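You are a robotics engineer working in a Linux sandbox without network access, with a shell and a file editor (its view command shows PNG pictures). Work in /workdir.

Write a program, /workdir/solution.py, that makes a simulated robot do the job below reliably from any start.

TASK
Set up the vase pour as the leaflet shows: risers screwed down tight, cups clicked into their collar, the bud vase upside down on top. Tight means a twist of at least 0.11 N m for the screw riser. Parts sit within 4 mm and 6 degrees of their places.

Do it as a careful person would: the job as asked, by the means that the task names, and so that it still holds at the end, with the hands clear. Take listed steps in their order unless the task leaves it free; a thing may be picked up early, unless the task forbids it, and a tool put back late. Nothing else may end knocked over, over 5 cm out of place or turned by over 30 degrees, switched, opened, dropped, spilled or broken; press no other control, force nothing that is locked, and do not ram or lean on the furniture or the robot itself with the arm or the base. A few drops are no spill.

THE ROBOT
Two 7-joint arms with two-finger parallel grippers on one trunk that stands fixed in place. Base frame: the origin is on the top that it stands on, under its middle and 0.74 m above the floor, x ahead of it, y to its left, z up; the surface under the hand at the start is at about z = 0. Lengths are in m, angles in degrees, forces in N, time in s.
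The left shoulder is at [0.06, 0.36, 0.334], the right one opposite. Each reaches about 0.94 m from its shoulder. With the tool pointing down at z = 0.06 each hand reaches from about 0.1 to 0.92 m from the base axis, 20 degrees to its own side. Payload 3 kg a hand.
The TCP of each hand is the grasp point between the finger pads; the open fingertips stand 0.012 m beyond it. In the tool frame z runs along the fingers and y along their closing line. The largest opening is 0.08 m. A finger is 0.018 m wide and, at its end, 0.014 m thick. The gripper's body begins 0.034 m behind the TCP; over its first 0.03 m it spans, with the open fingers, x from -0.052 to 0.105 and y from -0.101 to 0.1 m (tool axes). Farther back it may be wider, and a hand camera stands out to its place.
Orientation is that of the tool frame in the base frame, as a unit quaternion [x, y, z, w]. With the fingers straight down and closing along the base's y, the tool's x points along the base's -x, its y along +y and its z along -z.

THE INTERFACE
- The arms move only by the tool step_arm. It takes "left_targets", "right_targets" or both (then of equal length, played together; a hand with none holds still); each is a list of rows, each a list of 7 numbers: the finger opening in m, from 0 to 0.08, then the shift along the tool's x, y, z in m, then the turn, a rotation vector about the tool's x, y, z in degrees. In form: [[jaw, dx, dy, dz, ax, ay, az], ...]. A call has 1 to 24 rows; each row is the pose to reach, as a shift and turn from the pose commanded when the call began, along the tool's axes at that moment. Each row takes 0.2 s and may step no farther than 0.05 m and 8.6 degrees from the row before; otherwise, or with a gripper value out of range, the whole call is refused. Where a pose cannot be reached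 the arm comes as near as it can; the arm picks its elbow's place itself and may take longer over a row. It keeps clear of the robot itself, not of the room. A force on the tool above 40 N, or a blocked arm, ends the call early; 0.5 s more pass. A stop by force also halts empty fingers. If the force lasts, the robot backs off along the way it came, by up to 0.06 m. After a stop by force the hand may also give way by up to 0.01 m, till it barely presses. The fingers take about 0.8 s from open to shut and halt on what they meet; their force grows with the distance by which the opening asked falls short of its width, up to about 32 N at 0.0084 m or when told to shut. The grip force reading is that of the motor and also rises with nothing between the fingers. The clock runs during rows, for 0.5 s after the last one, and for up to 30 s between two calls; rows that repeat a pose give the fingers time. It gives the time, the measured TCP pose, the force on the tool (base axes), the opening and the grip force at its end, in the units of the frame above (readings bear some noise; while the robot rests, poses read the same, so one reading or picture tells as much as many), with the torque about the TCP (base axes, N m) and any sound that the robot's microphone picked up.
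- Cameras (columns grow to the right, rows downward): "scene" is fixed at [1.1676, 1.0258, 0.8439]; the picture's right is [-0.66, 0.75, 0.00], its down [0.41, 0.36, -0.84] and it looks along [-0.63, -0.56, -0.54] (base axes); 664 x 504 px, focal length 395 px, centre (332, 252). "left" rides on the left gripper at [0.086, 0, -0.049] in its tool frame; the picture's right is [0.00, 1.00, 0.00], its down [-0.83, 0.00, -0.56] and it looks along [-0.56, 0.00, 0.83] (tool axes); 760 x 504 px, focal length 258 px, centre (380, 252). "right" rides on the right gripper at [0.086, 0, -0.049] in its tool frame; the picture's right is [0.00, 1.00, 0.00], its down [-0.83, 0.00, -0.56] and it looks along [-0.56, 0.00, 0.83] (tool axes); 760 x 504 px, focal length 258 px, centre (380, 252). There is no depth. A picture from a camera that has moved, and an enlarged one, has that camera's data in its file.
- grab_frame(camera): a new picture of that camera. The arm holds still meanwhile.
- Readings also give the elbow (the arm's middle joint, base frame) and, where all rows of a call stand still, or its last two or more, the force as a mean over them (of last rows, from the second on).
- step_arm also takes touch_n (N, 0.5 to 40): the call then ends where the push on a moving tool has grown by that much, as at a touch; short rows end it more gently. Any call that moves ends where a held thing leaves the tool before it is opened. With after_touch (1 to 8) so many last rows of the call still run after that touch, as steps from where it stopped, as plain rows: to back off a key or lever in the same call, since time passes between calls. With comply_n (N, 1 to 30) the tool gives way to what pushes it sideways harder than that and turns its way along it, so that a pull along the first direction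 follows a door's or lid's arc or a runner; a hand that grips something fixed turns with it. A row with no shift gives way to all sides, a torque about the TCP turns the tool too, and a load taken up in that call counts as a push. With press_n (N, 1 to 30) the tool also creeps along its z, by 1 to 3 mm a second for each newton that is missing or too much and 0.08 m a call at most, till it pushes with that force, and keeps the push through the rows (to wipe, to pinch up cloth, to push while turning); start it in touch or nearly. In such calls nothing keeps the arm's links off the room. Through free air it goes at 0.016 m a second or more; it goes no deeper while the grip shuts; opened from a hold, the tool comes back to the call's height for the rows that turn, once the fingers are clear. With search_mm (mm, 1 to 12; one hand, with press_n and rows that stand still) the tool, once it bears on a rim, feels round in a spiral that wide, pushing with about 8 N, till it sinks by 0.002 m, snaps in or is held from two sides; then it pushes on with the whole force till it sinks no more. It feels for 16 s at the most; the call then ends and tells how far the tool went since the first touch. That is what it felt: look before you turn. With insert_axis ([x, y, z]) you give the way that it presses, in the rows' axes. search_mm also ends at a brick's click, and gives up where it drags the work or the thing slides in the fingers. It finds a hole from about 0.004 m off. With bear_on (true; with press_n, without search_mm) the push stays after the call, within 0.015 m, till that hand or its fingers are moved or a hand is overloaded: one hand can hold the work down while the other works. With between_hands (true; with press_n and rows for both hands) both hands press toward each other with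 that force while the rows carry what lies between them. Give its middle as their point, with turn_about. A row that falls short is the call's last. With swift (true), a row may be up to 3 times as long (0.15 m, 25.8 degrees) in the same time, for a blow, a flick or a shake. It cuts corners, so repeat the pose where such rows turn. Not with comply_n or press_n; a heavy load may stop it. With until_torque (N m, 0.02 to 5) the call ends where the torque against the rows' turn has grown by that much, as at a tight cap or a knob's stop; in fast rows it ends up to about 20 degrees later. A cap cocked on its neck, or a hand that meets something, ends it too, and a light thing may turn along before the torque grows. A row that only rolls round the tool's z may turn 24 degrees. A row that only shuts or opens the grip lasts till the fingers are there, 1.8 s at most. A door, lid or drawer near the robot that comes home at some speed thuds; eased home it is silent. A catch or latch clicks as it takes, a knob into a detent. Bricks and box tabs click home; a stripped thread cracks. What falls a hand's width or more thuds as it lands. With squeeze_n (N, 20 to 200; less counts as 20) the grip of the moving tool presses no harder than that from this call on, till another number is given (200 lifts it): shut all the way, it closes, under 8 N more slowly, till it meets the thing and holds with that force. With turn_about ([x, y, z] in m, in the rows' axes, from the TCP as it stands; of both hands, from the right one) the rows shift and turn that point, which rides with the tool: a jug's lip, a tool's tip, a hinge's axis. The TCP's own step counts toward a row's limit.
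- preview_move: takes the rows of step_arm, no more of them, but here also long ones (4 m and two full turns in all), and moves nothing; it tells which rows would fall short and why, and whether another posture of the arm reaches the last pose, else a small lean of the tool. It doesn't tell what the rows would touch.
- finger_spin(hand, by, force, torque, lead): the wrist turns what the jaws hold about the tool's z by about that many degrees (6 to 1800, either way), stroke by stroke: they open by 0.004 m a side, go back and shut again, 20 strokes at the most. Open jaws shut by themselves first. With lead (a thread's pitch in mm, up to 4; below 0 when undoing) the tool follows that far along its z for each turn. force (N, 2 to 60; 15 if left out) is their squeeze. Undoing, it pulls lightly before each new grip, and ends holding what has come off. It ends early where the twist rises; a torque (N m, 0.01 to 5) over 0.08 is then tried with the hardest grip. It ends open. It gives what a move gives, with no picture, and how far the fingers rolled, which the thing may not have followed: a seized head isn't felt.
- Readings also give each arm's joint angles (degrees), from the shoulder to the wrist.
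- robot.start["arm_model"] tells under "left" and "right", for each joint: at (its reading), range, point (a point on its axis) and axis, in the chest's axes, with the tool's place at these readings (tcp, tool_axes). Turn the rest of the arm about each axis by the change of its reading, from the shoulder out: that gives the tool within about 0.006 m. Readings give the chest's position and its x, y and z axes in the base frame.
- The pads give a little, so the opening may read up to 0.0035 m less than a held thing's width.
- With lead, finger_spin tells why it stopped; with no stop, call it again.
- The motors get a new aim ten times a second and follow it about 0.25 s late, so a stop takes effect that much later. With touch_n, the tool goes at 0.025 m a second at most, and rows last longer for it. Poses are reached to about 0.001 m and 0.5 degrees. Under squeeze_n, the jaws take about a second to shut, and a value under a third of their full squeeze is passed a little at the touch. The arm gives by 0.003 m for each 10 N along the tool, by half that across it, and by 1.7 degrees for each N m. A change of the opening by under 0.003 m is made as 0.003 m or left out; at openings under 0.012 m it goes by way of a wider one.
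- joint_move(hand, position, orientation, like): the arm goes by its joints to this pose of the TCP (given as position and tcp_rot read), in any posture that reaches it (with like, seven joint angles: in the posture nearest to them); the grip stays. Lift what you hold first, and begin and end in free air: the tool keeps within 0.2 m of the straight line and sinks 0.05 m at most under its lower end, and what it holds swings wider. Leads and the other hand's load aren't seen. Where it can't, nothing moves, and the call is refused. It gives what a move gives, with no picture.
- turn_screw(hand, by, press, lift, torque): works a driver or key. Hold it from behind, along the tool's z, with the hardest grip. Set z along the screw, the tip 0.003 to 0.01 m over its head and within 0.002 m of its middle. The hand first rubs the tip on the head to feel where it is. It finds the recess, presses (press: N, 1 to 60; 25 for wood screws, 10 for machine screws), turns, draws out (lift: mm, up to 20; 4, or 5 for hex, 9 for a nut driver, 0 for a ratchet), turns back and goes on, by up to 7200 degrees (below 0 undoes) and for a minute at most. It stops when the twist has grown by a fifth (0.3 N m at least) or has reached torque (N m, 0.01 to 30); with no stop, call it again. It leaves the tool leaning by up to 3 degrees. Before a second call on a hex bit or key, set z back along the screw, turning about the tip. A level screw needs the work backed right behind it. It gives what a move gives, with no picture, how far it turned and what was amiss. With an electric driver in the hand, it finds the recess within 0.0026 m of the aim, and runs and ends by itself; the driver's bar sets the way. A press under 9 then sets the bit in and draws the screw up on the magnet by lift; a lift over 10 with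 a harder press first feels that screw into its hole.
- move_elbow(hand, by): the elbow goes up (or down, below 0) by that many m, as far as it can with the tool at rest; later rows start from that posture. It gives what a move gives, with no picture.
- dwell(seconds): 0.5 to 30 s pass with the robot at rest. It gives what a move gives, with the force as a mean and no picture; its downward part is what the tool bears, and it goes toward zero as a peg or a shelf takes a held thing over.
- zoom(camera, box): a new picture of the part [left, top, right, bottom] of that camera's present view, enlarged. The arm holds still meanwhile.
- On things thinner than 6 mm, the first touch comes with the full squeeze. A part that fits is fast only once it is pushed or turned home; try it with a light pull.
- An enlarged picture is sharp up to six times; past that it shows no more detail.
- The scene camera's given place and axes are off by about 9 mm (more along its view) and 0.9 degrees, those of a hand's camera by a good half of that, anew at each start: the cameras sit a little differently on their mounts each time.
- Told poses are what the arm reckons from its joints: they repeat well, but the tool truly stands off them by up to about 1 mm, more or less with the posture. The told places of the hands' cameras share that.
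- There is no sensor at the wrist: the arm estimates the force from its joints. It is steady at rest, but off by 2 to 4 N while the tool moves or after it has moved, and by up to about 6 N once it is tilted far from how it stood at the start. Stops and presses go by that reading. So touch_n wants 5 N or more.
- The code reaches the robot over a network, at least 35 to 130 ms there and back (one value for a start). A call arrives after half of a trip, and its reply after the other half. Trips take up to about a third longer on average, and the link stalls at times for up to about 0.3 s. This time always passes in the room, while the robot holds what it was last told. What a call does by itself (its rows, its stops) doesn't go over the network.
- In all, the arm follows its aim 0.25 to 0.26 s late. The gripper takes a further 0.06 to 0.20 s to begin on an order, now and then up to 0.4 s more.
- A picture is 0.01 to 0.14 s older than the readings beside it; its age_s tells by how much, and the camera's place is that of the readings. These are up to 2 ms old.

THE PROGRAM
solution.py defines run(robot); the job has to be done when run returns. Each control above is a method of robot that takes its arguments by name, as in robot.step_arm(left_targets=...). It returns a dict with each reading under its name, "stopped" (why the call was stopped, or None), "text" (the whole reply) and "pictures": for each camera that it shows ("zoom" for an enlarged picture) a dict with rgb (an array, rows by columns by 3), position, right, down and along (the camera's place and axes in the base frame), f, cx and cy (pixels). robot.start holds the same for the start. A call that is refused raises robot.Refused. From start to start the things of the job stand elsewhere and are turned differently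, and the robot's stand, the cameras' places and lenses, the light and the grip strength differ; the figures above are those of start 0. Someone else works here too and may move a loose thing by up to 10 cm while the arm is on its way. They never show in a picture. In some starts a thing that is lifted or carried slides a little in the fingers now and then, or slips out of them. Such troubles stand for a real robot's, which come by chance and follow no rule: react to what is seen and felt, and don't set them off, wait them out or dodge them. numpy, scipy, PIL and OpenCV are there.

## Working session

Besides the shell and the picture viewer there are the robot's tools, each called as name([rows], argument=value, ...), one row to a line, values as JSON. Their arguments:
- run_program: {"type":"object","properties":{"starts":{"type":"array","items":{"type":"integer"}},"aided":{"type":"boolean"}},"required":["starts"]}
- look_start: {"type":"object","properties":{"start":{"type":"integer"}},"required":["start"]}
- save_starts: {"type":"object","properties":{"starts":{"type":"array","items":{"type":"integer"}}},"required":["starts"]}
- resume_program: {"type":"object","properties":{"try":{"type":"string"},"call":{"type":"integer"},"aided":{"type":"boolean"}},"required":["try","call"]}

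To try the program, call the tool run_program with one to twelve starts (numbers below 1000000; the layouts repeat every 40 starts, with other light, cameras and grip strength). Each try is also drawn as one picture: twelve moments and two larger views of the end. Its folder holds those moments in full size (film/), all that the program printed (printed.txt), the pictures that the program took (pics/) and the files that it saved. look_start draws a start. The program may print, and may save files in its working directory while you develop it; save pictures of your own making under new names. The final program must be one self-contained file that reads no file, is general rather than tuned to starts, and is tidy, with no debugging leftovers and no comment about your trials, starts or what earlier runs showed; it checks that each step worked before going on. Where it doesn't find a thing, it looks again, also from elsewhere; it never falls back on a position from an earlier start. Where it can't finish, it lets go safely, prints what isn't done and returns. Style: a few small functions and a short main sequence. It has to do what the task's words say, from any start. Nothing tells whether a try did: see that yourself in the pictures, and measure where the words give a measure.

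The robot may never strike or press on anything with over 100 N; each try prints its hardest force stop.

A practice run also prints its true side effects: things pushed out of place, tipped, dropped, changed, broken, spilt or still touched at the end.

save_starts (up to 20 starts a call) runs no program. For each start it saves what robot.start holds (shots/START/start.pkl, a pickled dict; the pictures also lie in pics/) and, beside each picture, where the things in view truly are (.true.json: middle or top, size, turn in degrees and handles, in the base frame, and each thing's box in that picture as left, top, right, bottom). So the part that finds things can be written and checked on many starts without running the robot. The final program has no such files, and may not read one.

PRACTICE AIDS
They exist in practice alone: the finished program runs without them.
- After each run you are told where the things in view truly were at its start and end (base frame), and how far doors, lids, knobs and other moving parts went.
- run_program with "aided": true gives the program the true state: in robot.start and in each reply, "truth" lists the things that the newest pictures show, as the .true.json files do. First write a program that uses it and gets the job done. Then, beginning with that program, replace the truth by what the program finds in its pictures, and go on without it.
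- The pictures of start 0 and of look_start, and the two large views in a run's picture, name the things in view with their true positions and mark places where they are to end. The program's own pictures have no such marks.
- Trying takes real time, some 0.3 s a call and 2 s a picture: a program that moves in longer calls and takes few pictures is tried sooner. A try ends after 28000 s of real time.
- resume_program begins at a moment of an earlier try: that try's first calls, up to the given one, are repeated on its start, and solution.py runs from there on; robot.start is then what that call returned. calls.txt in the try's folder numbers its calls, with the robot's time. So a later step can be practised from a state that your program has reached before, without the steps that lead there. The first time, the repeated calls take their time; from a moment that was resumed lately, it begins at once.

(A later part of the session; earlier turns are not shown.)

```bash
cd /workdir && ls && wc -l src/* && cat src/a_*.py src/b_*.py src/c_*.py
```

```text
build.py
cache
cal9.pkl
dev.py
ed.py
few.py
fixes.pkl
found0.pkl
found1.pkl
found10.pkl
found11.pkl
found2.pkl
found3.pkl
found4.pkl
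found5.pkl
found6.pkl
found7.pkl
found8.pkl
found9.pkl
hv.py
lg.sh
lib0.py
lint.py
m.png
m2.png
mall.sh
mock.py
mont.py
o.txt
o1.txt
o2.txt
pads.pkl
pics
pv.py
runs
shots
solution.py
src
start0
t.py
t10.py
t11.py
t12.py
t13.py
t14.py
t15.py
t16.py
t17.py
t18.py
t19.py
t2.py
t20.py
t3.py
t4.py
t5.py
t6.py
t7.py
t8.py
t9.py
tv.py
  120 src/a_geom.py
   73 src/b_kin.py
   99 src/c_shape.py
  157 src/d_cam.py
  160 src/e_see.py
  128 src/f_world.py
  201 src/g_arm.py
  159 src/h_survey.py
  224 src/i_handle.py
  125 src/j_canvas.py
  205 src/k_job.py
   48 src/x_base.py
   16 src/x_cal.py
   89 src/x_dev.py
   23 src/x_e1.py
   15 src/x_e2.py
 1842 total
"""Builds the pouring rig of the leaflet: risers, canvas, level, wide cup, collar, slim cup, vase."""
from contextlib import suppress
from dataclasses import dataclass, replace
from functools import cached_property
from itertools import product

import cv2
import numpy as np
from scipy.optimize import least_squares
from scipy.spatial.transform import Rotation

X, Y, Z = np.eye(3)
OPEN = 0.08
ANY_MOTION = np.eye(6)
FLAT_MOTION, LEVEL_MOTION = ANY_MOTION[[0, 1, 5]], ANY_MOTION[[0, 1, 2, 5]]


class Trouble(Exception):
    """A step did not work out."""


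class Refusal(Trouble):
    """The robot would not take a call."""


class Blocked(Trouble):
    """The hand has no room at a point."""

    def __init__(self, text, point):
        super().__init__(text)
        self.point = point


# ---------------------------------------------------------------- geometry

def unit(v):
    v = np.asarray(v, float)
    return v / (np.linalg.norm(v, axis=-1, keepdims=True) + 1e-12)


def turn(axis, degrees):
    return Rotation.from_rotvec(unit(axis) * np.radians(degrees)).as_matrix()


def heading(degrees):
    return turn(Z, degrees) @ X


def bearing(v):
    return np.degrees(np.arctan2(v[1], v[0]))


def angle(a, b):
    return np.degrees(np.arccos(np.clip(unit(a) @ unit(b), -1, 1)))


def flat_gap(a, b):
    return np.linalg.norm((a - b)[:2])


def wrap(degrees, period=360):
    return (degrees + period / 2) % period - period / 2


def axes(z, x=None):
    """A rotation whose z axis is z and whose x axis is as near to x as can be."""
    z = unit(z)
    x = np.eye(3)[np.argmin(np.abs(z))] if x is None else x
    x = unit(x - z * (x @ z))
    return np.column_stack([x, np.cross(z, x), z])


def pose(p=(0, 0, 0), rot=np.eye(3)):
    T = np.eye(4)
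    T[:3, :3], T[:3, 3] = rot, p
    return T


FLIP = pose(rot=turn(X, 180))


def shifted(T, by):
    return pose(T[:3, 3] + by, T[:3, :3])


def apply(T, points):
    return np.asarray(points) @ T[:3, :3].T + T[:3, 3]


def inverse(T):
    return pose(-T[:3, :3].T @ T[:3, 3], T[:3, :3].T)


def nudge(v):
    """The small motion given by three shifts and a rotation vector."""
    return pose(v[:3], Rotation.from_rotvec(v[3:6]).as_matrix())


def downward(yaw, pitch=0):
    """Fingers down; at yaw 0 the camera looks ahead, and pitch swings it back."""
    return turn(Z, yaw) @ turn(Y, pitch) @ np.diag([-1.0, 1.0, -1.0])


def raised(T, level):
    return shifted(T, Z * max(level - T[2, 3], 0))


def line(A, B, step, degrees):
    """Evenly spaced poses from A (left out) to B."""
    shift = B[:3, 3] - A[:3, 3]
    spin = Rotation.from_matrix(A[:3, :3].T @ B[:3, :3]).as_rotvec()
    n = max(1, int(np.ceil(max(np.linalg.norm(shift) / step, np.degrees(np.linalg.norm(spin)) / degrees))))
    return [pose(A[:3, 3] + shift * t, A[:3, :3] @ Rotation.from_rotvec(spin * t).as_matrix())
            for t in np.arange(1, n + 1) / n]


def arch(A, B, level, step, degrees):
    """Poses from A (left out) up to level, across and down to B."""
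    stops = [A, raised(A, level), raised(B, level), B]
    return np.array([T for a, b in zip(stops, stops[1:]) if np.any(a != b) for T in line(a, b, step, degrees)] or [B])
# ---------------------------------------------------------------- arm kinematics

class Chain:
    """One arm's kinematics, for a batch of postures at a time."""

    def __init__(self, start, side):
        model = start["arm_model"][side]
        chest = pose(start["chest position"], np.transpose(start["chest axes"]))
        self.zero, self.limits = np.radians(model["at"]), np.radians(model["range"])
        self.points, self.axes = apply(chest, model["point"]), unit(model["axis"]) @ chest[:3, :3].T
        tool = Rotation.from_matrix(np.transpose(model["tool_axes"])).as_matrix()
        self.tool = chest @ pose(model["tcp"], tool)
        self.cross = np.array([np.cross(np.eye(3), a) for a in self.axes])

    def forward(self, q):
        """Tool poses, and a point and the direction of every joint's axis."""
        rot, shift = np.broadcast_to(np.eye(3), (len(q), 3, 3)), np.zeros((len(q), 3))
        points, directions = [], []
        for point, axis, K, a in zip(self.points, self.axes, self.cross, (q - self.zero).T[:, :, None, None]):
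            points.append(rot @ point + shift)
            directions.append(rot @ axis)
            rot = rot @ (np.eye(3) + np.sin(a) * K + (1 - np.cos(a)) * (K @ K))
            shift = points[-1] - rot @ point
        T = np.tile(np.eye(4), (len(q), 1, 1))
        T[:, :3, :3], T[:, :3, 3] = rot, shift
        return T @ self.tool, np.stack(points, 1), np.stack(directions, 1)

    def solve(self, q, goal, rounds, free=np.ones(7)):
        """Least joint motion toward goal, as the arm itself does it. Gives postures and which arrived."""
        for _ in range(rounds):
            T, points, directions = self.forward(q)
            spin = Rotation.from_matrix(goal[..., :3, :3] @ T[:, :3, :3].transpose(0, 2, 1)).as_rotvec()
            error = np.hstack([goal[..., :3, 3] - T[:, :3, 3], spin])
            if np.abs(error).max() < 2e-4:
                break
            J = np.concatenate([np.cross(directions, T[:, None, :3, 3] - points), directions], 2) * free[:, None]
            step = (J @ np.linalg.solve(J.transpose(0, 2, 1) @ J + 1e-4 * np.eye(6), error[..., None]))[..., 0]
            q = q + step / np.maximum(1, np.abs(step).max(1, keepdims=True) / 0.4)
        return q, np.abs(error).max(1) < 1e-3

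    def room(self, q):
        """Degrees left to the nearest joint limit or to a stretched elbow."""
        margin = np.minimum(q - self.limits[:, 0], self.limits[:, 1] - q).min(-1)
        return np.minimum(np.degrees(margin), np.degrees(q[..., 3]) - 35)

    def strain(self, q):
        """A cost for a swung-out elbow, a twisted forearm and joints near their limits."""
        return (q[..., 2] / 1.2) ** 2 + (q[..., 4] / 2) ** 2 + np.maximum(1 - self.room(q) / 25, 0)

    def postures(self, goal):
        """Elbow-up postures that reach goal, the most comfortable first."""
        swivel = np.radians([0, 20, -20, 40, -40, 65, -65])
        q = np.tile(np.radians([0, 15, 0, 110, 0, 60, 0]), (len(swivel), 1))
        wrist = goal[:3, 3] - 0.23 * goal[:3, 2] - self.points[0]
        q[:, 0], q[:, 2] = np.arctan2(wrist[1], wrist[0]) * self.axes[0, 2] - swivel, swivel
        have = self.forward(q[:1])[0][0]
        twist = Rotation.from_matrix(have[:3, :3].T @ goal[:3, :3]).as_quat()
        q[:, 6] += 2 * np.arctan2(twist[2], twist[3]) * np.sign(self.axes[6] @ self.tool[:3, 2])
        q, arrived = self.solve(q, goal, 25, np.array([1.0, 1, 0, 1, 1, 1, 1]))
        middle = self.limits.mean(1)
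        q = middle + wrap(q - middle, 2 * np.pi)
        return [q[i] for i in np.argsort(self.strain(q)) if arrived[i] and self.room(q[i]) > 8]

    def follow(self, q, poses):
        """The postures that the arm passes through along poses, or None if it cannot follow them."""
        path, least = [], min(5, self.room(q) - 1)
        for T in poses:
            ahead, arrived = self.solve(q[None], T, 6)
            if not arrived[0] or self.room(ahead[0]) < least or np.abs(ahead[0] - q).max() > 0.5:
                return None
            q = ahead[0]
            path.append(q)


# ---------------------------------------------------------------- shapes

CORNERS = np.array([[x, y, z] for x in (-1, 1) for y in (-1, 1) for z in (-1, 1)], float)


def lathed(*profile):
    """The sections of a round thing, from (height, radius) pairs in mm."""
    return np.array([[z, 0, 0, r, 0] for z, r in profile]) / 1000


def slab(length, width, height, radius=0, top=None, lean=0):
    """The sections of a boxy thing, in mm; top is its length and width up there, lean the top's shift along y."""
    return np.array([[z, x / 2 - radius, y / 2 - radius, radius, shift]
                     for z, (x, y), shift in ((0, (length, width), 0), (height, top or (length, width), lean))]) / 1000


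class Kind:
    """A shape as a stack of tapering pieces along z, with its origin at half height."""

    def __init__(self, name, paint, sections):
        self.name, self.paint, self.height, self.round = name, paint, sections[-1, 0], not sections[0, 1]
        sections = sections - [self.height / 2, 0, 0, 0, 0]
        self.pieces = [(low, high) for low, high in zip(sections, sections[1:]) if high[0] > low[0]]
        around = np.array([heading(a) for a in np.arange(11.25, 360, 22.5)])
        square = np.clip(around * 1.7, -1, 1)
        self.skin = np.vstack([square * [x, y, 0] + r * around + [0, shift, z] for low, high in self.pieces
                               for z, x, y, r, shift in np.linspace(low, high, 2 + int((high[0] - low[0]) / 0.02))])
        self.reach = np.linalg.norm(self.skin, axis=1).max()
        self.half = np.abs(sections[:, [1, 2, 0]]).max(0) + sections[:, 3].max() * (X + Y)

    def distance(self, p):
        """Signed distance of points, given in the thing's own frame, from its surface."""
        best = np.inf
        for low, high in self.pieces:
            share = np.clip((p[..., 2] - low[0]) / (high[0] - low[0]), 0, 1)
            x, y, r, shift = (low[k] + share * (high[k] - low[k]) if high[k] != low[k] else low[k] for k in (1, 2, 3, 4))
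            side = corner_distance(np.abs(p[..., 0]) - x, np.abs(p[..., 1] - shift) - y) - r
            best = np.minimum(best, corner_distance(side, np.maximum(low[0] - p[..., 2], p[..., 2] - high[0])))
        return best


def corner_distance(a, b):
    return np.sqrt(np.maximum(a, 0) ** 2 + np.maximum(b, 0) ** 2) + np.minimum(np.maximum(a, b), 0)


@dataclass(eq=False)
class Thing:
    kind: Kind
    T: np.ndarray

    @property
    def middle(self):
        return self.T[:3, 3]

    @property
    def axis(self):
        return self.T[:3, 2]

    @property
    def skin(self):
        return apply(self.T, self.kind.skin)

    def distance(self, points):
        return self.kind.distance(apply(inverse(self.T), points))


def cuboid(middle, size, frame=np.eye(4)):
    """A plain obstacle, given in m."""
    return Thing(Kind("obstacle", None, slab(*np.multiply(size, 1000))), frame @ pose(middle))


def post(foot, radius, height, frame=np.eye(4)):
    kind = Kind("obstacle", None, lathed((0, radius * 1000), (height * 1000, radius * 1000)))
    return Thing(kind, frame @ pose(foot + Z * height / 2))


# Each part is described the way up in which it is built in.
RISER = Kind("riser", "red", lathed((0, 17.9), (35, 17.9), (35, 5.8), (45, 4.5)))
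SLIM = Kind("slim cup", "red", lathed((0, 15.7), (4, 14.7), (115, 18.4)))
WIDE = Kind("wide cup", "red", lathed((0, 35), (2, 35), (2, 33.2), (66, 21.8), (75, 21.6)))
COLLAR = Kind("collar", "green", lathed((0, 27.5), (14, 27.5), (14, 20.3), (25, 20.3)))
VASE = Kind("vase", "blue", lathed((0, 28.8), (34, 24.2), (104, 25.2)))
LEVEL = Kind("level", "level", slab(97, 15.6, 27))
CANVAS = Kind("canvas", "grey", slab(202.5, 152, 17))
PAN = Kind("pan", "grey", slab(234, 179, 20, 17, top=(273, 218)))
BOARD = Kind("board", "board", slab(290, 220, 9))
LEAFLET = Kind("leaflet", "grey", slab(423, 193, 265, top=(423, 10), lean=-52))
STUDS = np.array([[x, y, 0] for x in (-0.0635, 0.0635) for y in (-0.038, 0.038)])
STUD_TIP, FINGERTIP = 0.028, 0.012


def finger_boxes(jaw):
    """Middles and half sizes of the boxes that hold the fingers, in the tool frame."""
    links = [(0.007, 0.003, 0.007, 0.009), (0.012, -0.012, 0.007, 0.007), (0.017, -0.022, 0.008, 0.006),
             (0.019, -0.034, 0.009, 0.008)]
    return [(np.array([0, side * (jaw / 2 + y), z]), np.array([0.0095, dy, dz]))
            for side in (-1, 1) for y, z, dy, dz in links]
```

```bash
cd /workdir && cat src/d_*.py src/e_*.py
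```

```text
# ---------------------------------------------------------------- cameras

MOUNT = pose([0.086, 0, -0.049], axes([-0.5625, 0, 0.8269], Y))
DESK_COLOUR = np.array([132, 110, 87])


def paint_masks(rgb):
    """Which pixels of a white-balanced picture show which paint; gleams and stains within a patch belong to it."""
    image = np.log(cv2.GaussianBlur(rgb.astype(np.float32), (0, 0), 0.7) + 6)
    warm, yellow, light = image[..., 0] - image[..., 1], image[..., 1] - image[..., 2], image[..., 1] - np.log(116)
    green, blue = (warm < -0.06) & (yellow > 0.12), (warm < -0.07) & (yellow < 0.12)
    wood = (np.abs(warm - 0.22) < 0.14) & (yellow > 0.12) & (light > -0.9)
    usual = cv2.blur((light + yellow) * wood, (251, 251)) / (cv2.blur(wood * 1.0, (251, 251)) + 1e-6)
    glass = (warm < np.where(light < -0.1, 0.08, -0.05)) & (yellow < 0.35) & (light > -1.1)
    glass &= cv2.blur(blue * 1.0, (61, 61)) > 0.02
    pink = warm - 1.5 * np.abs(yellow) > 0.14
    masks = {"red": (warm > 0.45) | pink, "green": green, "blue": blue | glass, "teal": warm < -0.08,
             "level": green | ((light < -0.55) & (warm + yellow < 0.3)), "grey": warm + yellow < 0.22,
             "wood": wood, "board": wood & (light + yellow > usual + 0.1),
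             "yellow": (np.abs(warm) < 0.15) & (yellow > 0.6) & (light > 0)}
    for paint, mask in masks.items():
        _, labels, stats, _ = cv2.connectedComponentsWithStats((~mask).astype(np.uint8), connectivity=4)
        holes = stats[:, cv2.CC_STAT_AREA] < {"grey": 8000, "wood": 300}.get(paint, 1200)
        masks[paint] = (mask | holes[labels]).astype(np.uint8)
    return masks


@dataclass
class View:
    """A picture with its camera: told is the reported pose, fix corrects the mount and gain the colours."""
    rgb: np.ndarray
    told: np.ndarray
    f: float
    middle: np.ndarray
    jaw: float
    fix: np.ndarray
    gain: np.ndarray

    @classmethod
    def of(cls, picture, jaw, fix, gain):
        rot = Rotation.from_matrix(np.transpose([picture[k] for k in ("right", "down", "along")])).as_matrix()
        middle = np.array([picture["cx"], picture["cy"]]) - 0.5
        return cls(np.asarray(picture["rgb"], np.uint8), pose(picture["position"], rot), picture["f"], middle, jaw, fix, gain)

    @cached_property
    def T(self):
        return self.told @ self.fix

    @property
    def eye(self):
        return self.T[:3, 3]

    @cached_property
    def masks(self):
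        return paint_masks(self.rgb * self.gain)

    @cached_property
    def clear(self):
        """Mask of the pixels that the camera's own hand does not hide."""
        mask = np.ones(self.rgb.shape[:2], np.uint8)
        tool = self.told @ inverse(MOUNT)
        for middle, half in [*finger_boxes(self.jaw), ([0, 0, -0.055], [0.024, 0.1, 0.018])]:
            corners = apply(tool, middle + CORNERS * (np.array(half) + 0.0012))
            cv2.fillConvexPoly(mask, cv2.convexHull(self.project(corners).astype(np.int32)), 0)
        return mask

    def project(self, points):
        local = apply(inverse(self.T), points)
        return np.clip(self.middle + self.f * local[..., :2] / np.maximum(local[..., 2:], 1e-3), -5000, 5000)

    def rays(self, pixels):
        flat = (np.asarray(pixels, float) - self.middle) / self.f
        return unit(np.concatenate([flat, np.ones_like(flat[..., :1])], -1) @ self.T[:3, :3].T)

    def sample(self, image, points):
        """What an image of this view holds at a grid or a list of points in the room; 0 outside the picture."""
        pixels = self.project(points).astype(np.float32)
        values = cv2.remap(image, pixels.reshape(-1, *pixels.shape[-2:]), None, cv2.INTER_LINEAR)
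        return values.reshape(pixels.shape[:-1] + image.shape[2:])


def eye_pose(eye, yaw, pitch):
    """The tool pose that puts the hand's camera at eye."""
    rot = downward(yaw, pitch)
    return pose(eye - rot @ MOUNT[:3, 3], rot)


def floor_grid(x_range, y_range, z, pitch):
    x, y = np.meshgrid(np.arange(*x_range, pitch), np.arange(*y_range, pitch), indexing="ij")
    return np.stack([x, y, np.full_like(x, z)], -1)


def track_marks(views, reach):
    """Follows paint marks near the middle of the table through the views: pixels, NaN where unseen."""
    pitch, half = 0.0008, 11
    grid = floor_grid((0.25, 0.8), (-0.45, 0.45), 0.006, pitch)
    maps, valid = [], []
    for view in views:
        lab = view.sample(cv2.cvtColor(view.rgb.astype(np.float32) / 255, cv2.COLOR_RGB2LAB), grid)
        maps.append(lab * np.float32([0.3, 1, 1]))
        valid.append(cv2.erode(view.sample(view.clear, grid), np.ones((2 * half + 1,) * 2)))
    edge = half + reach + 1
    tracks = []
    for first in range(0, len(views), 2):
        inner = np.pad(valid[first][edge:-edge, edge:-edge], edge)
        marks = cv2.goodFeaturesToTrack(maps[first][..., 1] - 0.5 * maps[first][..., 2], 100, 0.003, 9, mask=inner, blockSize=9)
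        for col, row in marks[:, 0].astype(int):
            patch = maps[first][row - half:row + half + 1, col - half:col + half + 1]
            track = np.full((len(views), 2), np.nan)
            for k, view in enumerate(views):
                match = cv2.matchTemplate(maps[k][row - edge:row + edge + 1, col - edge:col + edge + 1], patch, cv2.TM_CCOEFF_NORMED)
                i, j = np.array(np.unravel_index(match[1:-1, 1:-1].argmax(), (2 * reach + 1,) * 2)) + 1
                if match[i, j] > 0.85 and valid[k][row + i - reach - 1, col + j - reach - 1]:
                    di, dj = vertex(*match[i - 1:i + 2, j]), vertex(*match[i, j - 1:j + 2])
                    track[k] = view.project(grid[row, col] + pitch * np.array([i + di - reach - 1, j + dj - reach - 1, 0]))
            if np.isfinite(track[:, 0]).sum() >= 4:
                tracks.append(track)
    return np.array(tracks)


def vertex(before, peak, after):
    """Where the parabola through three even samples has its top."""
    return np.clip(0.5 * (after - before) / np.maximum(2 * peak - before - after, 1e-9), -1, 1)


def ray_misses(views, tracks):
    """By how far each ray misses the point where the rays of its track meet best."""
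    seen = np.isfinite(tracks[..., 0])
    rays = np.stack([view.rays(np.nan_to_num(tracks[:, k])) for k, view in enumerate(views)], 1)
    eyes = np.array([view.eye for view in views])
    across = (np.eye(3) - rays[..., None] * rays[..., None, :]) * seen[..., None, None]
    points = np.linalg.solve(across.sum(1), np.einsum("tvij,vj->ti", across, eyes)[..., None])[..., 0]
    return np.einsum("tvij,tvj->tvi", across, points[:, None] - eyes), points


def calibrate(views):
    """The correction of a hand camera's mount under which its views agree, and the gain that evens out its colours."""
    v = np.zeros(6)
    for reach in (22, 6):
        tracks = track_marks([replace(view, fix=nudge(v)) for view in views], reach)
        if len(tracks) < 12:
            raise Trouble("too few marks on the table to calibrate a hand camera")

        def misses(v):
            return ray_misses([replace(view, fix=nudge(v)) for view in views], tracks)[0]

        for limit in (0.002, 0.0008, 0.0006):
            v = least_squares(lambda v: np.r_[misses(v).ravel(), v * 0.005], v, loss="cauchy", f_scale=limit / 2).x
            worst = np.linalg.norm(misses(v), axis=2).max(1)
            tracks = tracks[worst <= max(2 * limit, np.median(worst))]
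    grid = floor_grid((0.35, 0.7), (-0.5, 0.5), 0, 0.01)
    desk = np.vstack([view.sample(view.rgb, grid)[view.sample(view.clear, grid) > 0] for view in views])
    return nudge(v), DESK_COLOUR / np.median(desk, 0)




# ---------------------------------------------------------------- finding things in pictures

def outline(views, paint):
    """Rays through the outlines of a paint's patches: eye, direction, outward normal and angular length of each."""
    found = [np.zeros((0, 10))]
    for view in views:
        inside = cv2.erode(view.clear, np.ones((7, 7)), borderValue=0)
        for contour in cv2.findContours(view.masks[paint], cv2.RETR_LIST, cv2.CHAIN_APPROX_NONE)[0]:
            pixels = contour[:, 0]
            if len(pixels) > 30:
                chord = unit(np.roll(pixels, -3, 0) - np.roll(pixels, 3, 0))
                edge = pixels + 0.45 * chord[:, ::-1] * [-1, 1]
                rays = view.rays(edge)
                normals = unit(np.cross(rays, view.rays(edge + chord)))
                table = np.column_stack([np.tile(view.eye, (len(rays), 1)), rays, normals, np.full(len(rays), 1 / view.f)])
                found.append(table[inside[pixels[:, 1], pixels[:, 0]] > 0])
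    return np.vstack(found)


def rays_near(thing, rays, most):
    off = np.linalg.norm(np.cross(thing.middle - rays[:, :3], rays[:, 3:6]), axis=1)
    near = rays[off < thing.kind.reach + 0.015]
    stride = 1 + len(near) // most
    return near[::stride] * np.r_[np.ones(9), stride]


def grazes(thing, rays):
    """For outline rays: their nearest point to the thing, and their gap to it (large if it faces away)."""
    eyes, directions, normals = rays[:, :3], rays[:, 3:6], rays[:, 6:9]
    points = eyes + directions * np.sum((thing.middle - eyes) * directions, 1, keepdims=True)
    for span, count in ((1, 21), (0.1, 7), (0.025, 7)):
        along = points[:, None] + directions[:, None] * np.linspace(-span, span, count)[:, None] * thing.kind.reach
        gaps = thing.distance(along)
        points = along[np.arange(len(rays)), gaps.argmin(1)]
    facing = thing.distance(points + 0.004 * normals) - thing.distance(points - 0.004 * normals) > 0.002
    return points, np.where(facing, gaps.min(1), 1)


def fit(thing, rays, free=ANY_MOTION, scales=(8, 6, 4, 3, 2, 1.5, 1, 1)):
    """A copy of a thing, moved by the motions in free till the outline rays graze it."""
    for scale in np.array(scales) / 1000:
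        near = rays_near(thing, rays, 400 if scale > 0.0015 else 1200)
        points, gaps = grazes(thing, near)
        J = np.hstack([near[:, 6:9], np.cross(points - thing.middle, near[:, 6:9])])
        weights = 1 / (1 + (gaps / scale) ** 2) ** 2
        damping = np.diag([1, 1, 1] + [thing.kind.reach ** 2] * 3) / 2
        v = free.T @ np.linalg.solve(free @ (J.T * weights @ J + damping) @ free.T, free @ (J.T @ (weights * gaps)))
        thing = Thing(thing.kind, pose(thing.middle + v[:3], nudge(v)[:3, :3] @ thing.T[:3, :3]))
    return thing


def support(thing, views, rays):
    """The share of a thing's outline that the views bear out."""
    expected = 0.05
    for view in views:
        hull = cv2.convexHull(view.project(thing.skin).astype(np.int32))
        expected += np.sum(cv2.polylines(np.zeros_like(view.clear), [hull], True, 1) & view.clear) / view.f
    near = rays_near(thing, rays, 2000)
    return np.sum(near[:, 9] * np.exp(-(grazes(thing, near)[1] / (0.0014 + 0.006 * thing.kind.reach)) ** 2)) / expected


def best_fit(kind, starts, views, rays, free, doubt=lambda thing: 0):
    """The best of the fits from several starting poses, and its support; doubt counts against a fit."""
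    fits = [fit(Thing(kind, T), rays, free) for T in starts]
    return max(((thing, support(thing, views, rays)) for thing in fits), key=lambda pair: pair[1] - doubt(pair[0]))


def settled(thing):
    """The nearest pose in which a thing would stand or lie on level ground."""
    kind, up = thing.kind, thing.T[2, :3]
    if kind.round and abs(up[2]) < 0.7:
        rests = [unit(unit(up * (X + Y)) + Z * slope) for slope in np.arange(-0.2, 0.2, 0.004)]
        rest = max(rests, key=lambda rest: (kind.skin @ rest).min())
    else:
        rest = max([X, Y, Z, -X, -Y, -Z], key=lambda rest: rest @ up)
    return thing.T @ pose(rot=turn(np.cross(rest, up), angle(rest, up)))


def refit(thing, views, doubt=None):
    """A thing fitted anew, resting level if that suits the views, and its support; in doubt also the other way round."""
    kind, rays = thing.kind, outline(views, thing.kind.paint)
    if doubt and kind.round:
        best, backing = best_fit(kind, [thing.T, thing.T @ FLIP], views, rays, ANY_MOTION,
                                 lambda fitted: doubt(fitted) + 0.04 * (fitted.axis @ thing.axis < 0))
    else:
        best, backing = best_fit(kind, [thing.T], views, rays, ANY_MOTION)
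    level, level_backing = best_fit(kind, [settled(best)], views, rays, LEVEL_MOTION)
    return (level, level_backing) if level_backing > 0.94 * backing else (best, backing)


def lacks_vial(level, views):
    """Whether the views look at the face of the level that is taken for its top, and no vial shows there."""
    face = apply(level.T, floor_grid((-0.012, 0.013), (-0.003, 0.004), LEVEL.height / 2, 0.003))
    facing = [view for view in views if angle(view.eye - level.middle, level.axis) < 70]
    return facing and all(view.sample(view.masks["yellow"], face).mean() < 0.1 for view in facing)


def occupied(views, paint, points):
    """How surely each point lies in something of this paint; a view in which other parts hide it has no say."""
    votes, voters = 0, 0
    for view in views:
        others = view.masks["red"] | view.masks["green"] | view.masks["blue"] | view.masks["grey"] * (paint == "board")
        votes = votes + view.sample(view.clear & view.masks[paint], points).astype(np.float32)
        voters = voters + view.sample(view.clear & (view.masks[paint] | 1 - others), points).astype(np.float32)
    return np.where(voters >= 2, (votes / np.maximum(voters, 1)) ** 3, 0.3)


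def vacated(thing, view):
    """Whether the bare ground shows where a thing should be."""
    core = apply(thing.T, 0.7 * thing.kind.skin)
    bare = view.clear & (view.masks["wood"] | view.masks["grey"]) & 1 - view.masks[thing.kind.paint]
    return view.sample(bare, core).mean() > 0.2


def rested(kind, rot, spot):
    """The pose in which a thing that is turned by rot just touches the ground at the height of spot."""
    return pose(spot - Z * (kind.skin @ rot[2]).min(), rot)


def resting_turns(kind):
    if kind.round:
        return [axes(Z), axes(-Z)][:1 if kind is RISER else 2] + [axes(heading(a)) for a in range(0, 360, 20)]
    yaws = range(-135, -44, 5) if kind is LEAFLET else range(0, 180, 6)
    return [turn(Z, a) @ axes(up).T for a in yaws for up in ((Z, Y, X) if kind is LEVEL else (Z,))]


def search(kind, count, views, known=(), ground=0.0, free=FLAT_MOTION, least=0.4, doubt=lambda thing: 0):
    """Finds up to count things of a kind anywhere on the desk, apart from the known ones."""
    z = ground + min(0.016, 1.4 * kind.half.min())
    grid = floor_grid((0.05, 0.9), (-0.72, 0.72), z, 0.003)
    span = 0.003 * (int(kind.reach / 0.003) + 4)
    patch = floor_grid((-span, span + 0.001), (-span, span + 0.001), z, 0.003)
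    taken, rays = occupied(views, kind.paint, grid), outline(views, kind.paint)
    rests, scores, found = [rested(kind, rot, Z * ground) for rot in resting_turns(kind)], [], []
    for thing in known:
        taken[(thing.kind.paint == kind.paint) & (thing.distance(grid + Z * (thing.middle[2] - z)) < 0)] = 0
    for T in rests:
        gap = Thing(kind, T).distance(patch)
        core, halo = gap < 0, (gap > 0.003) & (gap < 0.012)
        scores.append(cv2.filter2D(taken, -1, core / core.sum() - 0.6 * halo / halo.sum(), borderType=cv2.BORDER_CONSTANT))
    scores = np.array(scores)
    for thing in known:
        scores[:, thing.distance(grid) < 0] = 0
    for _ in range(count + 6):
        _, row, col = np.unravel_index(scores.argmax(), scores.shape)
        window = np.s_[max(row - 4, 0):row + 5, max(col - 4, 0):col + 5]
        local = scores[(slice(None), *window)].reshape(len(rests), -1)
        if len(found) == count or local.max() < 0.15:
            break
        starts = [shifted(rests[k], grid[window].reshape(-1, 3)[local[k].argmax()] * [1, 1, 0])
                  for k in np.argsort(-local.max(1))[:10] if local[k].max() > 0.7 * local.max()]
        best, backing = best_fit(kind, starts, views, rays, free, doubt)
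        scores[:, np.linalg.norm(grid - grid[row, col], axis=2) < max(0.015, 0.25 * kind.reach)] = 0
        apart = all(thing.distance(best.middle) > 0.4 * kind.half.min() for thing in [*known, *found])
        if backing - doubt(best) > least and apart:
            found.append(best)
            scores[:, best.distance(grid) < 0.004] = 0
    return found
```

```bash
cd /workdir && cat src/f_*.py src/g_*.py
```

```text
# ---------------------------------------------------------------- room to move

def rod(a, b, radius):
    """A row of balls, each as x, y, z and radius."""
    return np.linspace([*a, radius], [*b, radius], 2 + int(np.linalg.norm(np.subtract(a, b)) / radius))


def beads(points, radius):
    return np.column_stack([points, np.full(len(points), radius)])


PALM = np.vstack([rod((x, -y, z), (x, y, z), radius) for x, y, z, radius in (
    (0, 0.078, -0.068, 0.036), (0.011, 0.092, -0.046, 0.014), (-0.011, 0.092, -0.046, 0.014),
    (-0.044, 0.01, -0.05, 0.013), (-0.04, 0.01, -0.072, 0.019), (0.08, 0.008, -0.071, 0.029),
    (0.045, 0.005, -0.09, 0.026), (0, 0, -0.135, 0.05), (0, 0, -0.175, 0.052), (0, 0, -0.22, 0.056))])


def hand_balls(jaw, held=None):
    """Balls in the tool frame that cover the hand and what it holds."""
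    spots = np.array(list(product((-1, 0, 1), (-1, 1), (-1, 1))))
    fingers = np.vstack([middle + spots * half for middle, half in finger_boxes(jaw)])
    return np.vstack([PALM, beads(fingers, 0.001), beads(held.skin if held else np.zeros((0, 3)), 0)])


def carried(balls, poses):
    """Balls of a moving frame at each of its poses."""
    points = balls[:, :3] @ poses[:, :3, :3].transpose(0, 2, 1) + poses[:, None, :3, 3]
    return np.concatenate([points, np.broadcast_to(balls[:, 3:], (*points.shape[:2], 1))], 2)


def arm_balls(chain, postures, hand):
    """Balls that cover hand, wrist and forearm in each posture."""
    poses, joints, directions = chain.forward(postures)
    wrist = [(joints[:, 5] + side * directions[:, 5], 0.078) for side in (-0.06, -0.02, 0.02, 0.06)]
    forearm = [(joints[:, 5] + t * (joints[:, 3] - joints[:, 5]), 0.09 + 0.02 * t) for t in np.linspace(0.17, 1, 6)]
    return np.concatenate([carried(hand, poses), np.stack([beads(*link) for link in wrist + forearm], 1)], 1)


def gap_between(a, b):
    """For two sets of balls, or two equally long series of them, how far they stay apart."""
    apart = np.linalg.norm(a[..., :, None, :3] - b[..., None, :, :3], axis=-1)
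    return (apart - a[..., :, None, 3] - b[..., None, :, 3]).min((-1, -2))


PAN_PIECES = [cuboid((0, 0, -0.007), (0.25, 0.2, 0.006)),
              *(cuboid((side * 0.126, 0, 0), (0.022, 0.218, 0.02)) for side in (-1, 1)),
              *(cuboid((0, side * 0.0985, 0), (0.273, 0.022, 0.02)) for side in (-1, 1)),
              *(post(stud - Z * 0.01, 0.006, STUD_TIP) for stud in STUDS)]


class Scene:
    """What is known of the desk: furniture that stays, the pan, the parts built on it and the loose ones."""

    def __init__(self):
        self.fixed, self.boards, self.built, self.loose = [], [], [], []
        self.pan, self.desk, self.cleared, self.setbacks = None, None, [], 0

    def part(self, kind):
        """The pan, or what was last built in of a kind, if anything."""
        return {thing.kind: thing for thing in [self.pan, *self.built]}.get(kind)

    def count(self, kind):
        return sum(thing.kind is kind for thing in self.built)

    def whims(self, count):
        """Chance costs that make the same plan less likely after each setback."""
        return np.random.uniform(0, 0.4 * min(self.setbacks, 3), count)

    def obstacles(self):
        pan = [Thing(piece.kind, self.pan.T @ piece.T) for piece in PAN_PIECES] if self.pan else []
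        return [*self.fixed, *self.boards, *pan, *self.built, *self.loose]

    def gaps(self, balls, without=()):
        """For each set of balls, how far it stays from the desk and from each obstacle (told up to 0.05 m)."""
        points, radii = balls[..., :3], balls[..., 3]
        gaps = [(points[..., 2] - radii).min(-1)]
        for thing in self.obstacles():
            if thing not in without:
                local = apply(inverse(thing.T), points)
                near = (np.abs(local) - thing.kind.half).max(-1) < radii + 0.05
                gap = np.full(radii.shape, 0.05)
                gap[near] = thing.kind.distance(local[near]) - radii[near]
                gaps.append(gap.min(-1))
        return np.minimum(np.stack(gaps, -1), 0.05)

    def risk(self, balls, without=()):
        """For each set of balls, a cost that grows as things come close and is infinite where they touch."""
        gaps = self.gaps(balls, without)
        return np.where(gaps.min(-1) > 0, np.exp(-np.abs(gaps) / 0.005).sum(-1), np.inf)

    def drop(self, thing):
        """How far a thing is above the desk, a board, the pan's floor or the canvas; below 0 if sunk in."""
        skin, floor = thing.skin, 0
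        for other in self.obstacles():
            if other.kind in (BOARD, CANVAS, PAN_PIECES[0].kind) and other.middle[2] < thing.middle[2] - 0.005:
                over = (np.abs(apply(inverse(other.T), skin)) < other.kind.half)[:, :2].all(1)
                floor = np.maximum(floor, over * (other.middle[2] + other.kind.half[2]))
        return (skin[:, 2] - floor).min()

    def doubt(self, thing):
        """A cost for a pose in which a thing floats or is sunk."""
        on_stud = self.pan and min(flat_gap(thing.middle, stud) for stud in apply(self.pan.T, STUDS)) < 0.006
        return 0.25 * (thing.axis[2] < 0.9) if on_stud else np.clip(40 * (abs(self.drop(thing)) - 0.003), 0, 0.25)

    def move_pan(self, T):
        for thing in self.built:
            thing.T = T @ inverse(self.pan.T) @ thing.T
        self.pan.T = T

    def free_spots(self, thing, near, count=5):
        """Level places with room around them where a thing can be put down, the best first."""
        spots = floor_grid((0.3, 0.76), (-0.52, 0.53), 0, 0.015).reshape(-1, 3)
        spots = spots[[cv2.pointPolygonTest(self.desk, tuple(spot[:2]), True) > 0.05 + thing.kind.reach for spot in spots]]
        for board in self.boards:
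            inside = (np.abs(apply(inverse(board.T), spots)) - board.kind.half)[:, :2].max(1)
            spots[inside < 0, 2] = board.kind.height
            spots = spots[np.abs(inside) > thing.kind.reach]
        others = [other for other in self.obstacles() if other is not thing and other not in self.boards]
        room = np.min([np.minimum(other.distance(spots + Z * 0.015), other.distance(spots + Z * 0.25) - 0.09)
                       for other in others], 0) - thing.kind.reach
        score = np.where(room > 0.012, np.minimum(room, 0.09), -1) - 0.15 * np.linalg.norm(spots - near, axis=1)
        best = []
        while len(best) < count and score.max() > -1:
            best.append(spots[score.argmax()])
            score[np.linalg.norm(spots - best[-1], axis=1) < 0.07] = -1
        return best


# ---------------------------------------------------------------- the arms

DETOURS = [np.radians([turn_in, -lift, 0, bend, 0, wrist, 0]) for lift, bend, wrist, turn_in in sorted(
    product((0, 12, 25, 45), (0, 20, -20), (0, 35), (0, 15, -15)), key=np.linalg.norm)]
BACK_OFF, LIFT = 0.06, 0.03
LEVELS = (0, 0.075, 0.09, 0.11, 0.135, 0.16, 0.195, 0.23, 0.28, 0.33, 0.38)


class Arm:
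    """One arm with its hand and camera; held is the thing in the fingers, posed in the tool frame."""

    def __init__(self, robot, side, scene):
        self.robot, self.side, self.scene, self.chain = robot, side, scene, Chain(robot.start, side)
        self.mirror = np.array([1, 1 if side == "right" else -1, 1])
        self.fix, self.gain, self.jaw, self.held, self.other = np.eye(4), np.ones(3), OPEN, None, None
        self.read(robot.start)

    def read(self, reply):
        side = self.side
        self.T = pose(reply[f"{side}_position"], Rotation.from_quat(reply[f"{side}_tcp_rot"]).as_matrix())
        self.q, self.width = np.radians(reply[f"{side}_joint angles"]), reply[f"{side}_width"]
        if self.held and self.width < 0.5 * self.held.kind.half[1]:
            name, self.held = self.held.kind.name, None
            raise Trouble(f"the {name} is no longer in the fingers")

    def call(self, control, **arguments):
        try:
            reply = getattr(self.robot, control)(**arguments)
        except self.robot.Refused as refusal:
            raise Refusal(f"{control} was refused: {refusal}") from None
        self.read(reply)
        return reply

    def rows(self, poses):
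        moves = [inverse(self.T) @ T for T in poses]
        rows = [[self.jaw, *T[:3, 3], *Rotation.from_matrix(T[:3, :3]).as_rotvec(degrees=True)] for T in moves]
        return {f"{self.side}_targets": np.array(rows).tolist()}

    def set_jaw(self, jaw, **options):
        if jaw != self.jaw or options:
            self.jaw = jaw
            self.call("step_arm", **self.rows([self.T] * 2), **options)

    def slide(self, goal, step=0.025, **options):
        """Moves the tool toward goal in a straight line; tells whether nothing stopped it."""
        poses = line(self.T, goal, step, 7)
        return not any(self.call("step_arm", **self.rows(poses[k:k + 24]), **options)["stopped"]
                       for k in range(0, len(poses), 24))

    def move(self, goal, **options):
        """A slide that has to arrive."""
        if np.abs(goal - self.T).max() > 0.0005:
            if not self.slide(goal, **options) or np.linalg.norm((goal - self.T)[:3, 3]) > 0.005:
                raise Trouble(f"the {self.side} hand was held up")

    def sink(self, goal):
        """Feels its way toward goal till the tool is held up; tells whether that happened."""
        while True:
            before = self.T
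            if self.slide(goal, step=0.002, touch_n=5):
                return False
            if np.linalg.norm((self.T - before)[:3, 3]) < 0.0015:
                return True

    def is_clear(self, postures, balls, margin=0.0, without=()):
        return self.scene.gaps(arm_balls(self.chain, postures, balls), without).min() > margin

    def keeps_off(self, postures, balls, margin):
        """Whether the arm keeps a gap of margin, less only near the ends, when it passes through postures."""
        balls = arm_balls(self.chain, postures, balls)
        other = arm_balls(self.other.chain, self.other.q[None], PALM[::3])
        gaps, tips = np.column_stack([self.scene.gaps(balls), gap_between(balls, other)]), balls[:, len(PALM), :3]
        need = [gaps[end] - 0.2 * np.abs(gaps[end]) - 0.0005 + 0.15 * np.linalg.norm(tips - tips[end], axis=1)[:, None]
                for end in (0, -1)]
        return np.all(gaps >= np.minimum(np.minimum(*need), margin))

    def way(self, posture, T, shift):
        """The postures on a straight way from T, or None."""
        return self.chain.follow(posture, [T, *line(T, shifted(T, shift), 0.015, 7)])

    def can_leave(self, posture, T, exits, balls, margin=0.0, without=()):
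        ways = (self.way(posture, T, shift) for shift in exits)
        return all(way is not None and self.is_clear(way, balls, margin, without) for way in ways)

    def posture(self, T, balls, exits=(Z * 0.01,), margin=0.0, without=()):
        """A posture that reaches T and can leave it by each of the shifts in exits, or None."""
        return next((q for q in self.chain.postures(T) if self.can_leave(q, T, exits, balls, margin, without)), None)

    def swing(self, posture):
        """Goes to a posture by the joints, in pieces that bow little, so as to keep to the way that was checked."""
        between, size = (self.q + posture) / 2, np.abs(posture - self.q)
        middle, end = self.chain.forward(np.array([between, posture]))[0]
        bow = (middle - (self.T + end) / 2)[:3, 3]
        if size[:6].max() < 1.2 and np.linalg.norm(bow) < 0.1 and middle[2, 3] > min(self.T[2, 3], end[2, 3]) - 0.025:
            with suppress(*[Refusal] * int(size.max() > 0.2)):
                if self.call("joint_move", hand=self.side, position=end[:3, 3].tolist(), like=np.degrees(posture).tolist(),
                             orientation=Rotation.from_matrix(end[:3, :3]).as_quat().tolist())["stopped"]:
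                    raise Trouble(f"the {self.side} arm was held up")
                return
        self.swing(between)
        self.swing(posture)

    def glide(self, goal, exits=()):
        """Goes to goal by the lowest straight way after which the exits stay open; tells whether there is one."""
        balls = hand_balls(self.width, self.held)
        for level in LEVELS:
            postures = self.chain.follow(self.q, [self.T, *arch(self.T, goal, level, 0.02, 6)])
            if postures is not None and self.chain.room(postures[-1]) > 10 and self.keeps_off(postures, balls, 0.016):
                if self.can_leave(postures[-1], goal, exits, balls[:0]):
                    for stop in (raised(self.T, level), raised(goal, level), goal):
                        self.move(stop)
                    return True
        return False

    def travel(self, goal, posture):
        """Swings to goal, rising and sinking at the ends and bending its way as far as the things between ask for."""
        balls, ends = hand_balls(self.width, self.held), []
        for level in LEVELS[:1] + LEVELS[3::2]:
            rise, sink = (Z * max(level - T[2, 3], 0) for T in (self.T, goal))
            up, down = self.way(self.q, self.T, rise), self.way(posture, goal, sink)
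            if up is not None and down is not None and self.keeps_off(up, balls, 0) and self.is_clear(down, balls):
                ends.append((rise, sink, up[-1], down[-1]))
        for detour, (rise, sink, first, last) in product(DETOURS, ends):
            stops = [first, (first + last) / 2 + detour, last] if detour.any() else [first, last]
            postures = np.vstack([np.linspace(a, b, 4 + int(np.abs(a - b).max() / 0.07)) for a, b in zip(stops, stops[1:])])
            if self.chain.room(postures).min() > min(6, self.chain.room(first) - 1) and self.keeps_off(postures, balls, 0.03):
                self.move(shifted(self.T, rise))
                for stop in stops[1:]:
                    self.swing(stop)
                return self.move(goal) if sink.any() else None
        if not self.glide(goal):
            raise Trouble(f"no free way for the {self.side} arm")

    def approach(self, T, posture, shift):
        """Goes to where a straight move back along shift ends at T; what is held is carried low and evenly."""
        if not (self.held and self.glide(shifted(T, shift), (-shift, -shift - BACK_OFF * T[:3, 2]))):
            self.travel(shifted(T, shift), self.way(posture, T, shift)[-1])

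    def retreat(self, shifts):
        """Moves by the first of the shifts that leaves room, or else by the one that leaves the most."""
        balls, options = hand_balls(self.width, self.held), []
        for shift in shifts:
            way = self.way(self.q, self.T, shift)
            if way is not None:
                options.append((min(self.scene.gaps(arm_balls(self.chain, way[1:], balls)).min(), 0), shift))
        if options:
            self.move(shifted(self.T, max(options, key=lambda option: option[0])[1]), step=0.015)

    def park(self):
        """Makes room for the other arm."""
        if self.T[1, 3] * self.mirror[1] > -0.39 or self.T[2, 3] < 0.3:
            for x, y in product((0.42, 0.52), (-0.46, -0.4)):
                rest = pose(self.mirror * (x, y, 0.34), downward(0))
                if (posture := self.posture(rest, PALM)) is not None:
                    return self.travel(rest, posture)

    def look(self):
        picture = self.robot.grab_frame(camera=self.side)["pictures"][self.side]
        return View.of(picture, self.width, self.fix, self.gain)

    def look_from(self, tools):
        """A view from each of the tool poses that can be reached."""
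        self.set_jaw(OPEN)
        views = []
        for T in tools:
            posture = self.posture(T, hand_balls(OPEN), margin=0.03)
            if posture is not None:
                self.travel(T, posture)
                views.append(self.look())
        return views

    def inspect(self, thing):
        """Two close views of a thing, from either side."""
        heights = max(0.2, 1.8 * thing.kind.reach) + np.array([0, 0.06, 0.13])
        outward = bearing(thing.middle - self.chain.points[0]) + (0, 20, -20)[self.scene.setbacks % 3]
        for height, aside, yaw, back in product(heights, (0, 0.5, -0.5), outward + np.array([0, 40, -40]), (0.1, 0.5, -0.2)):
            eyes = [thing.middle + height * (Z + turn(Z, yaw) @ (-back, aside + side, 0)) for side in (-0.55, 0.55)]
            tools = [eye_pose(eye, yaw, 22 - 50 * back) for eye in eyes]
            if all(self.posture(T, hand_balls(OPEN), margin=0.03) is not None for T in tools):
                return self.look_from(tools)
        raise Trouble(f"no place to see the {thing.kind.name} from")


def arm_for(arms, point):
    """The arm on the side of point, with the other one parked."""
    arm = arms[int(point[1] > 0.1)]
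    arm.other.park()
    return arm


def move_together(arms, paths, **options):
    """Plays a path for each arm, of equal lengths; tells whether nothing stopped them."""
    for k in range(0, len(paths[0]), 24):
        rows = [arm.rows(path[k:k + 24]) for arm, path in zip(arms, paths)]
        reply = arms[0].call("step_arm", **rows[0], **rows[1], **options)
        arms[1].read(reply)
        if reply["stopped"]:
            return False
    return True
```

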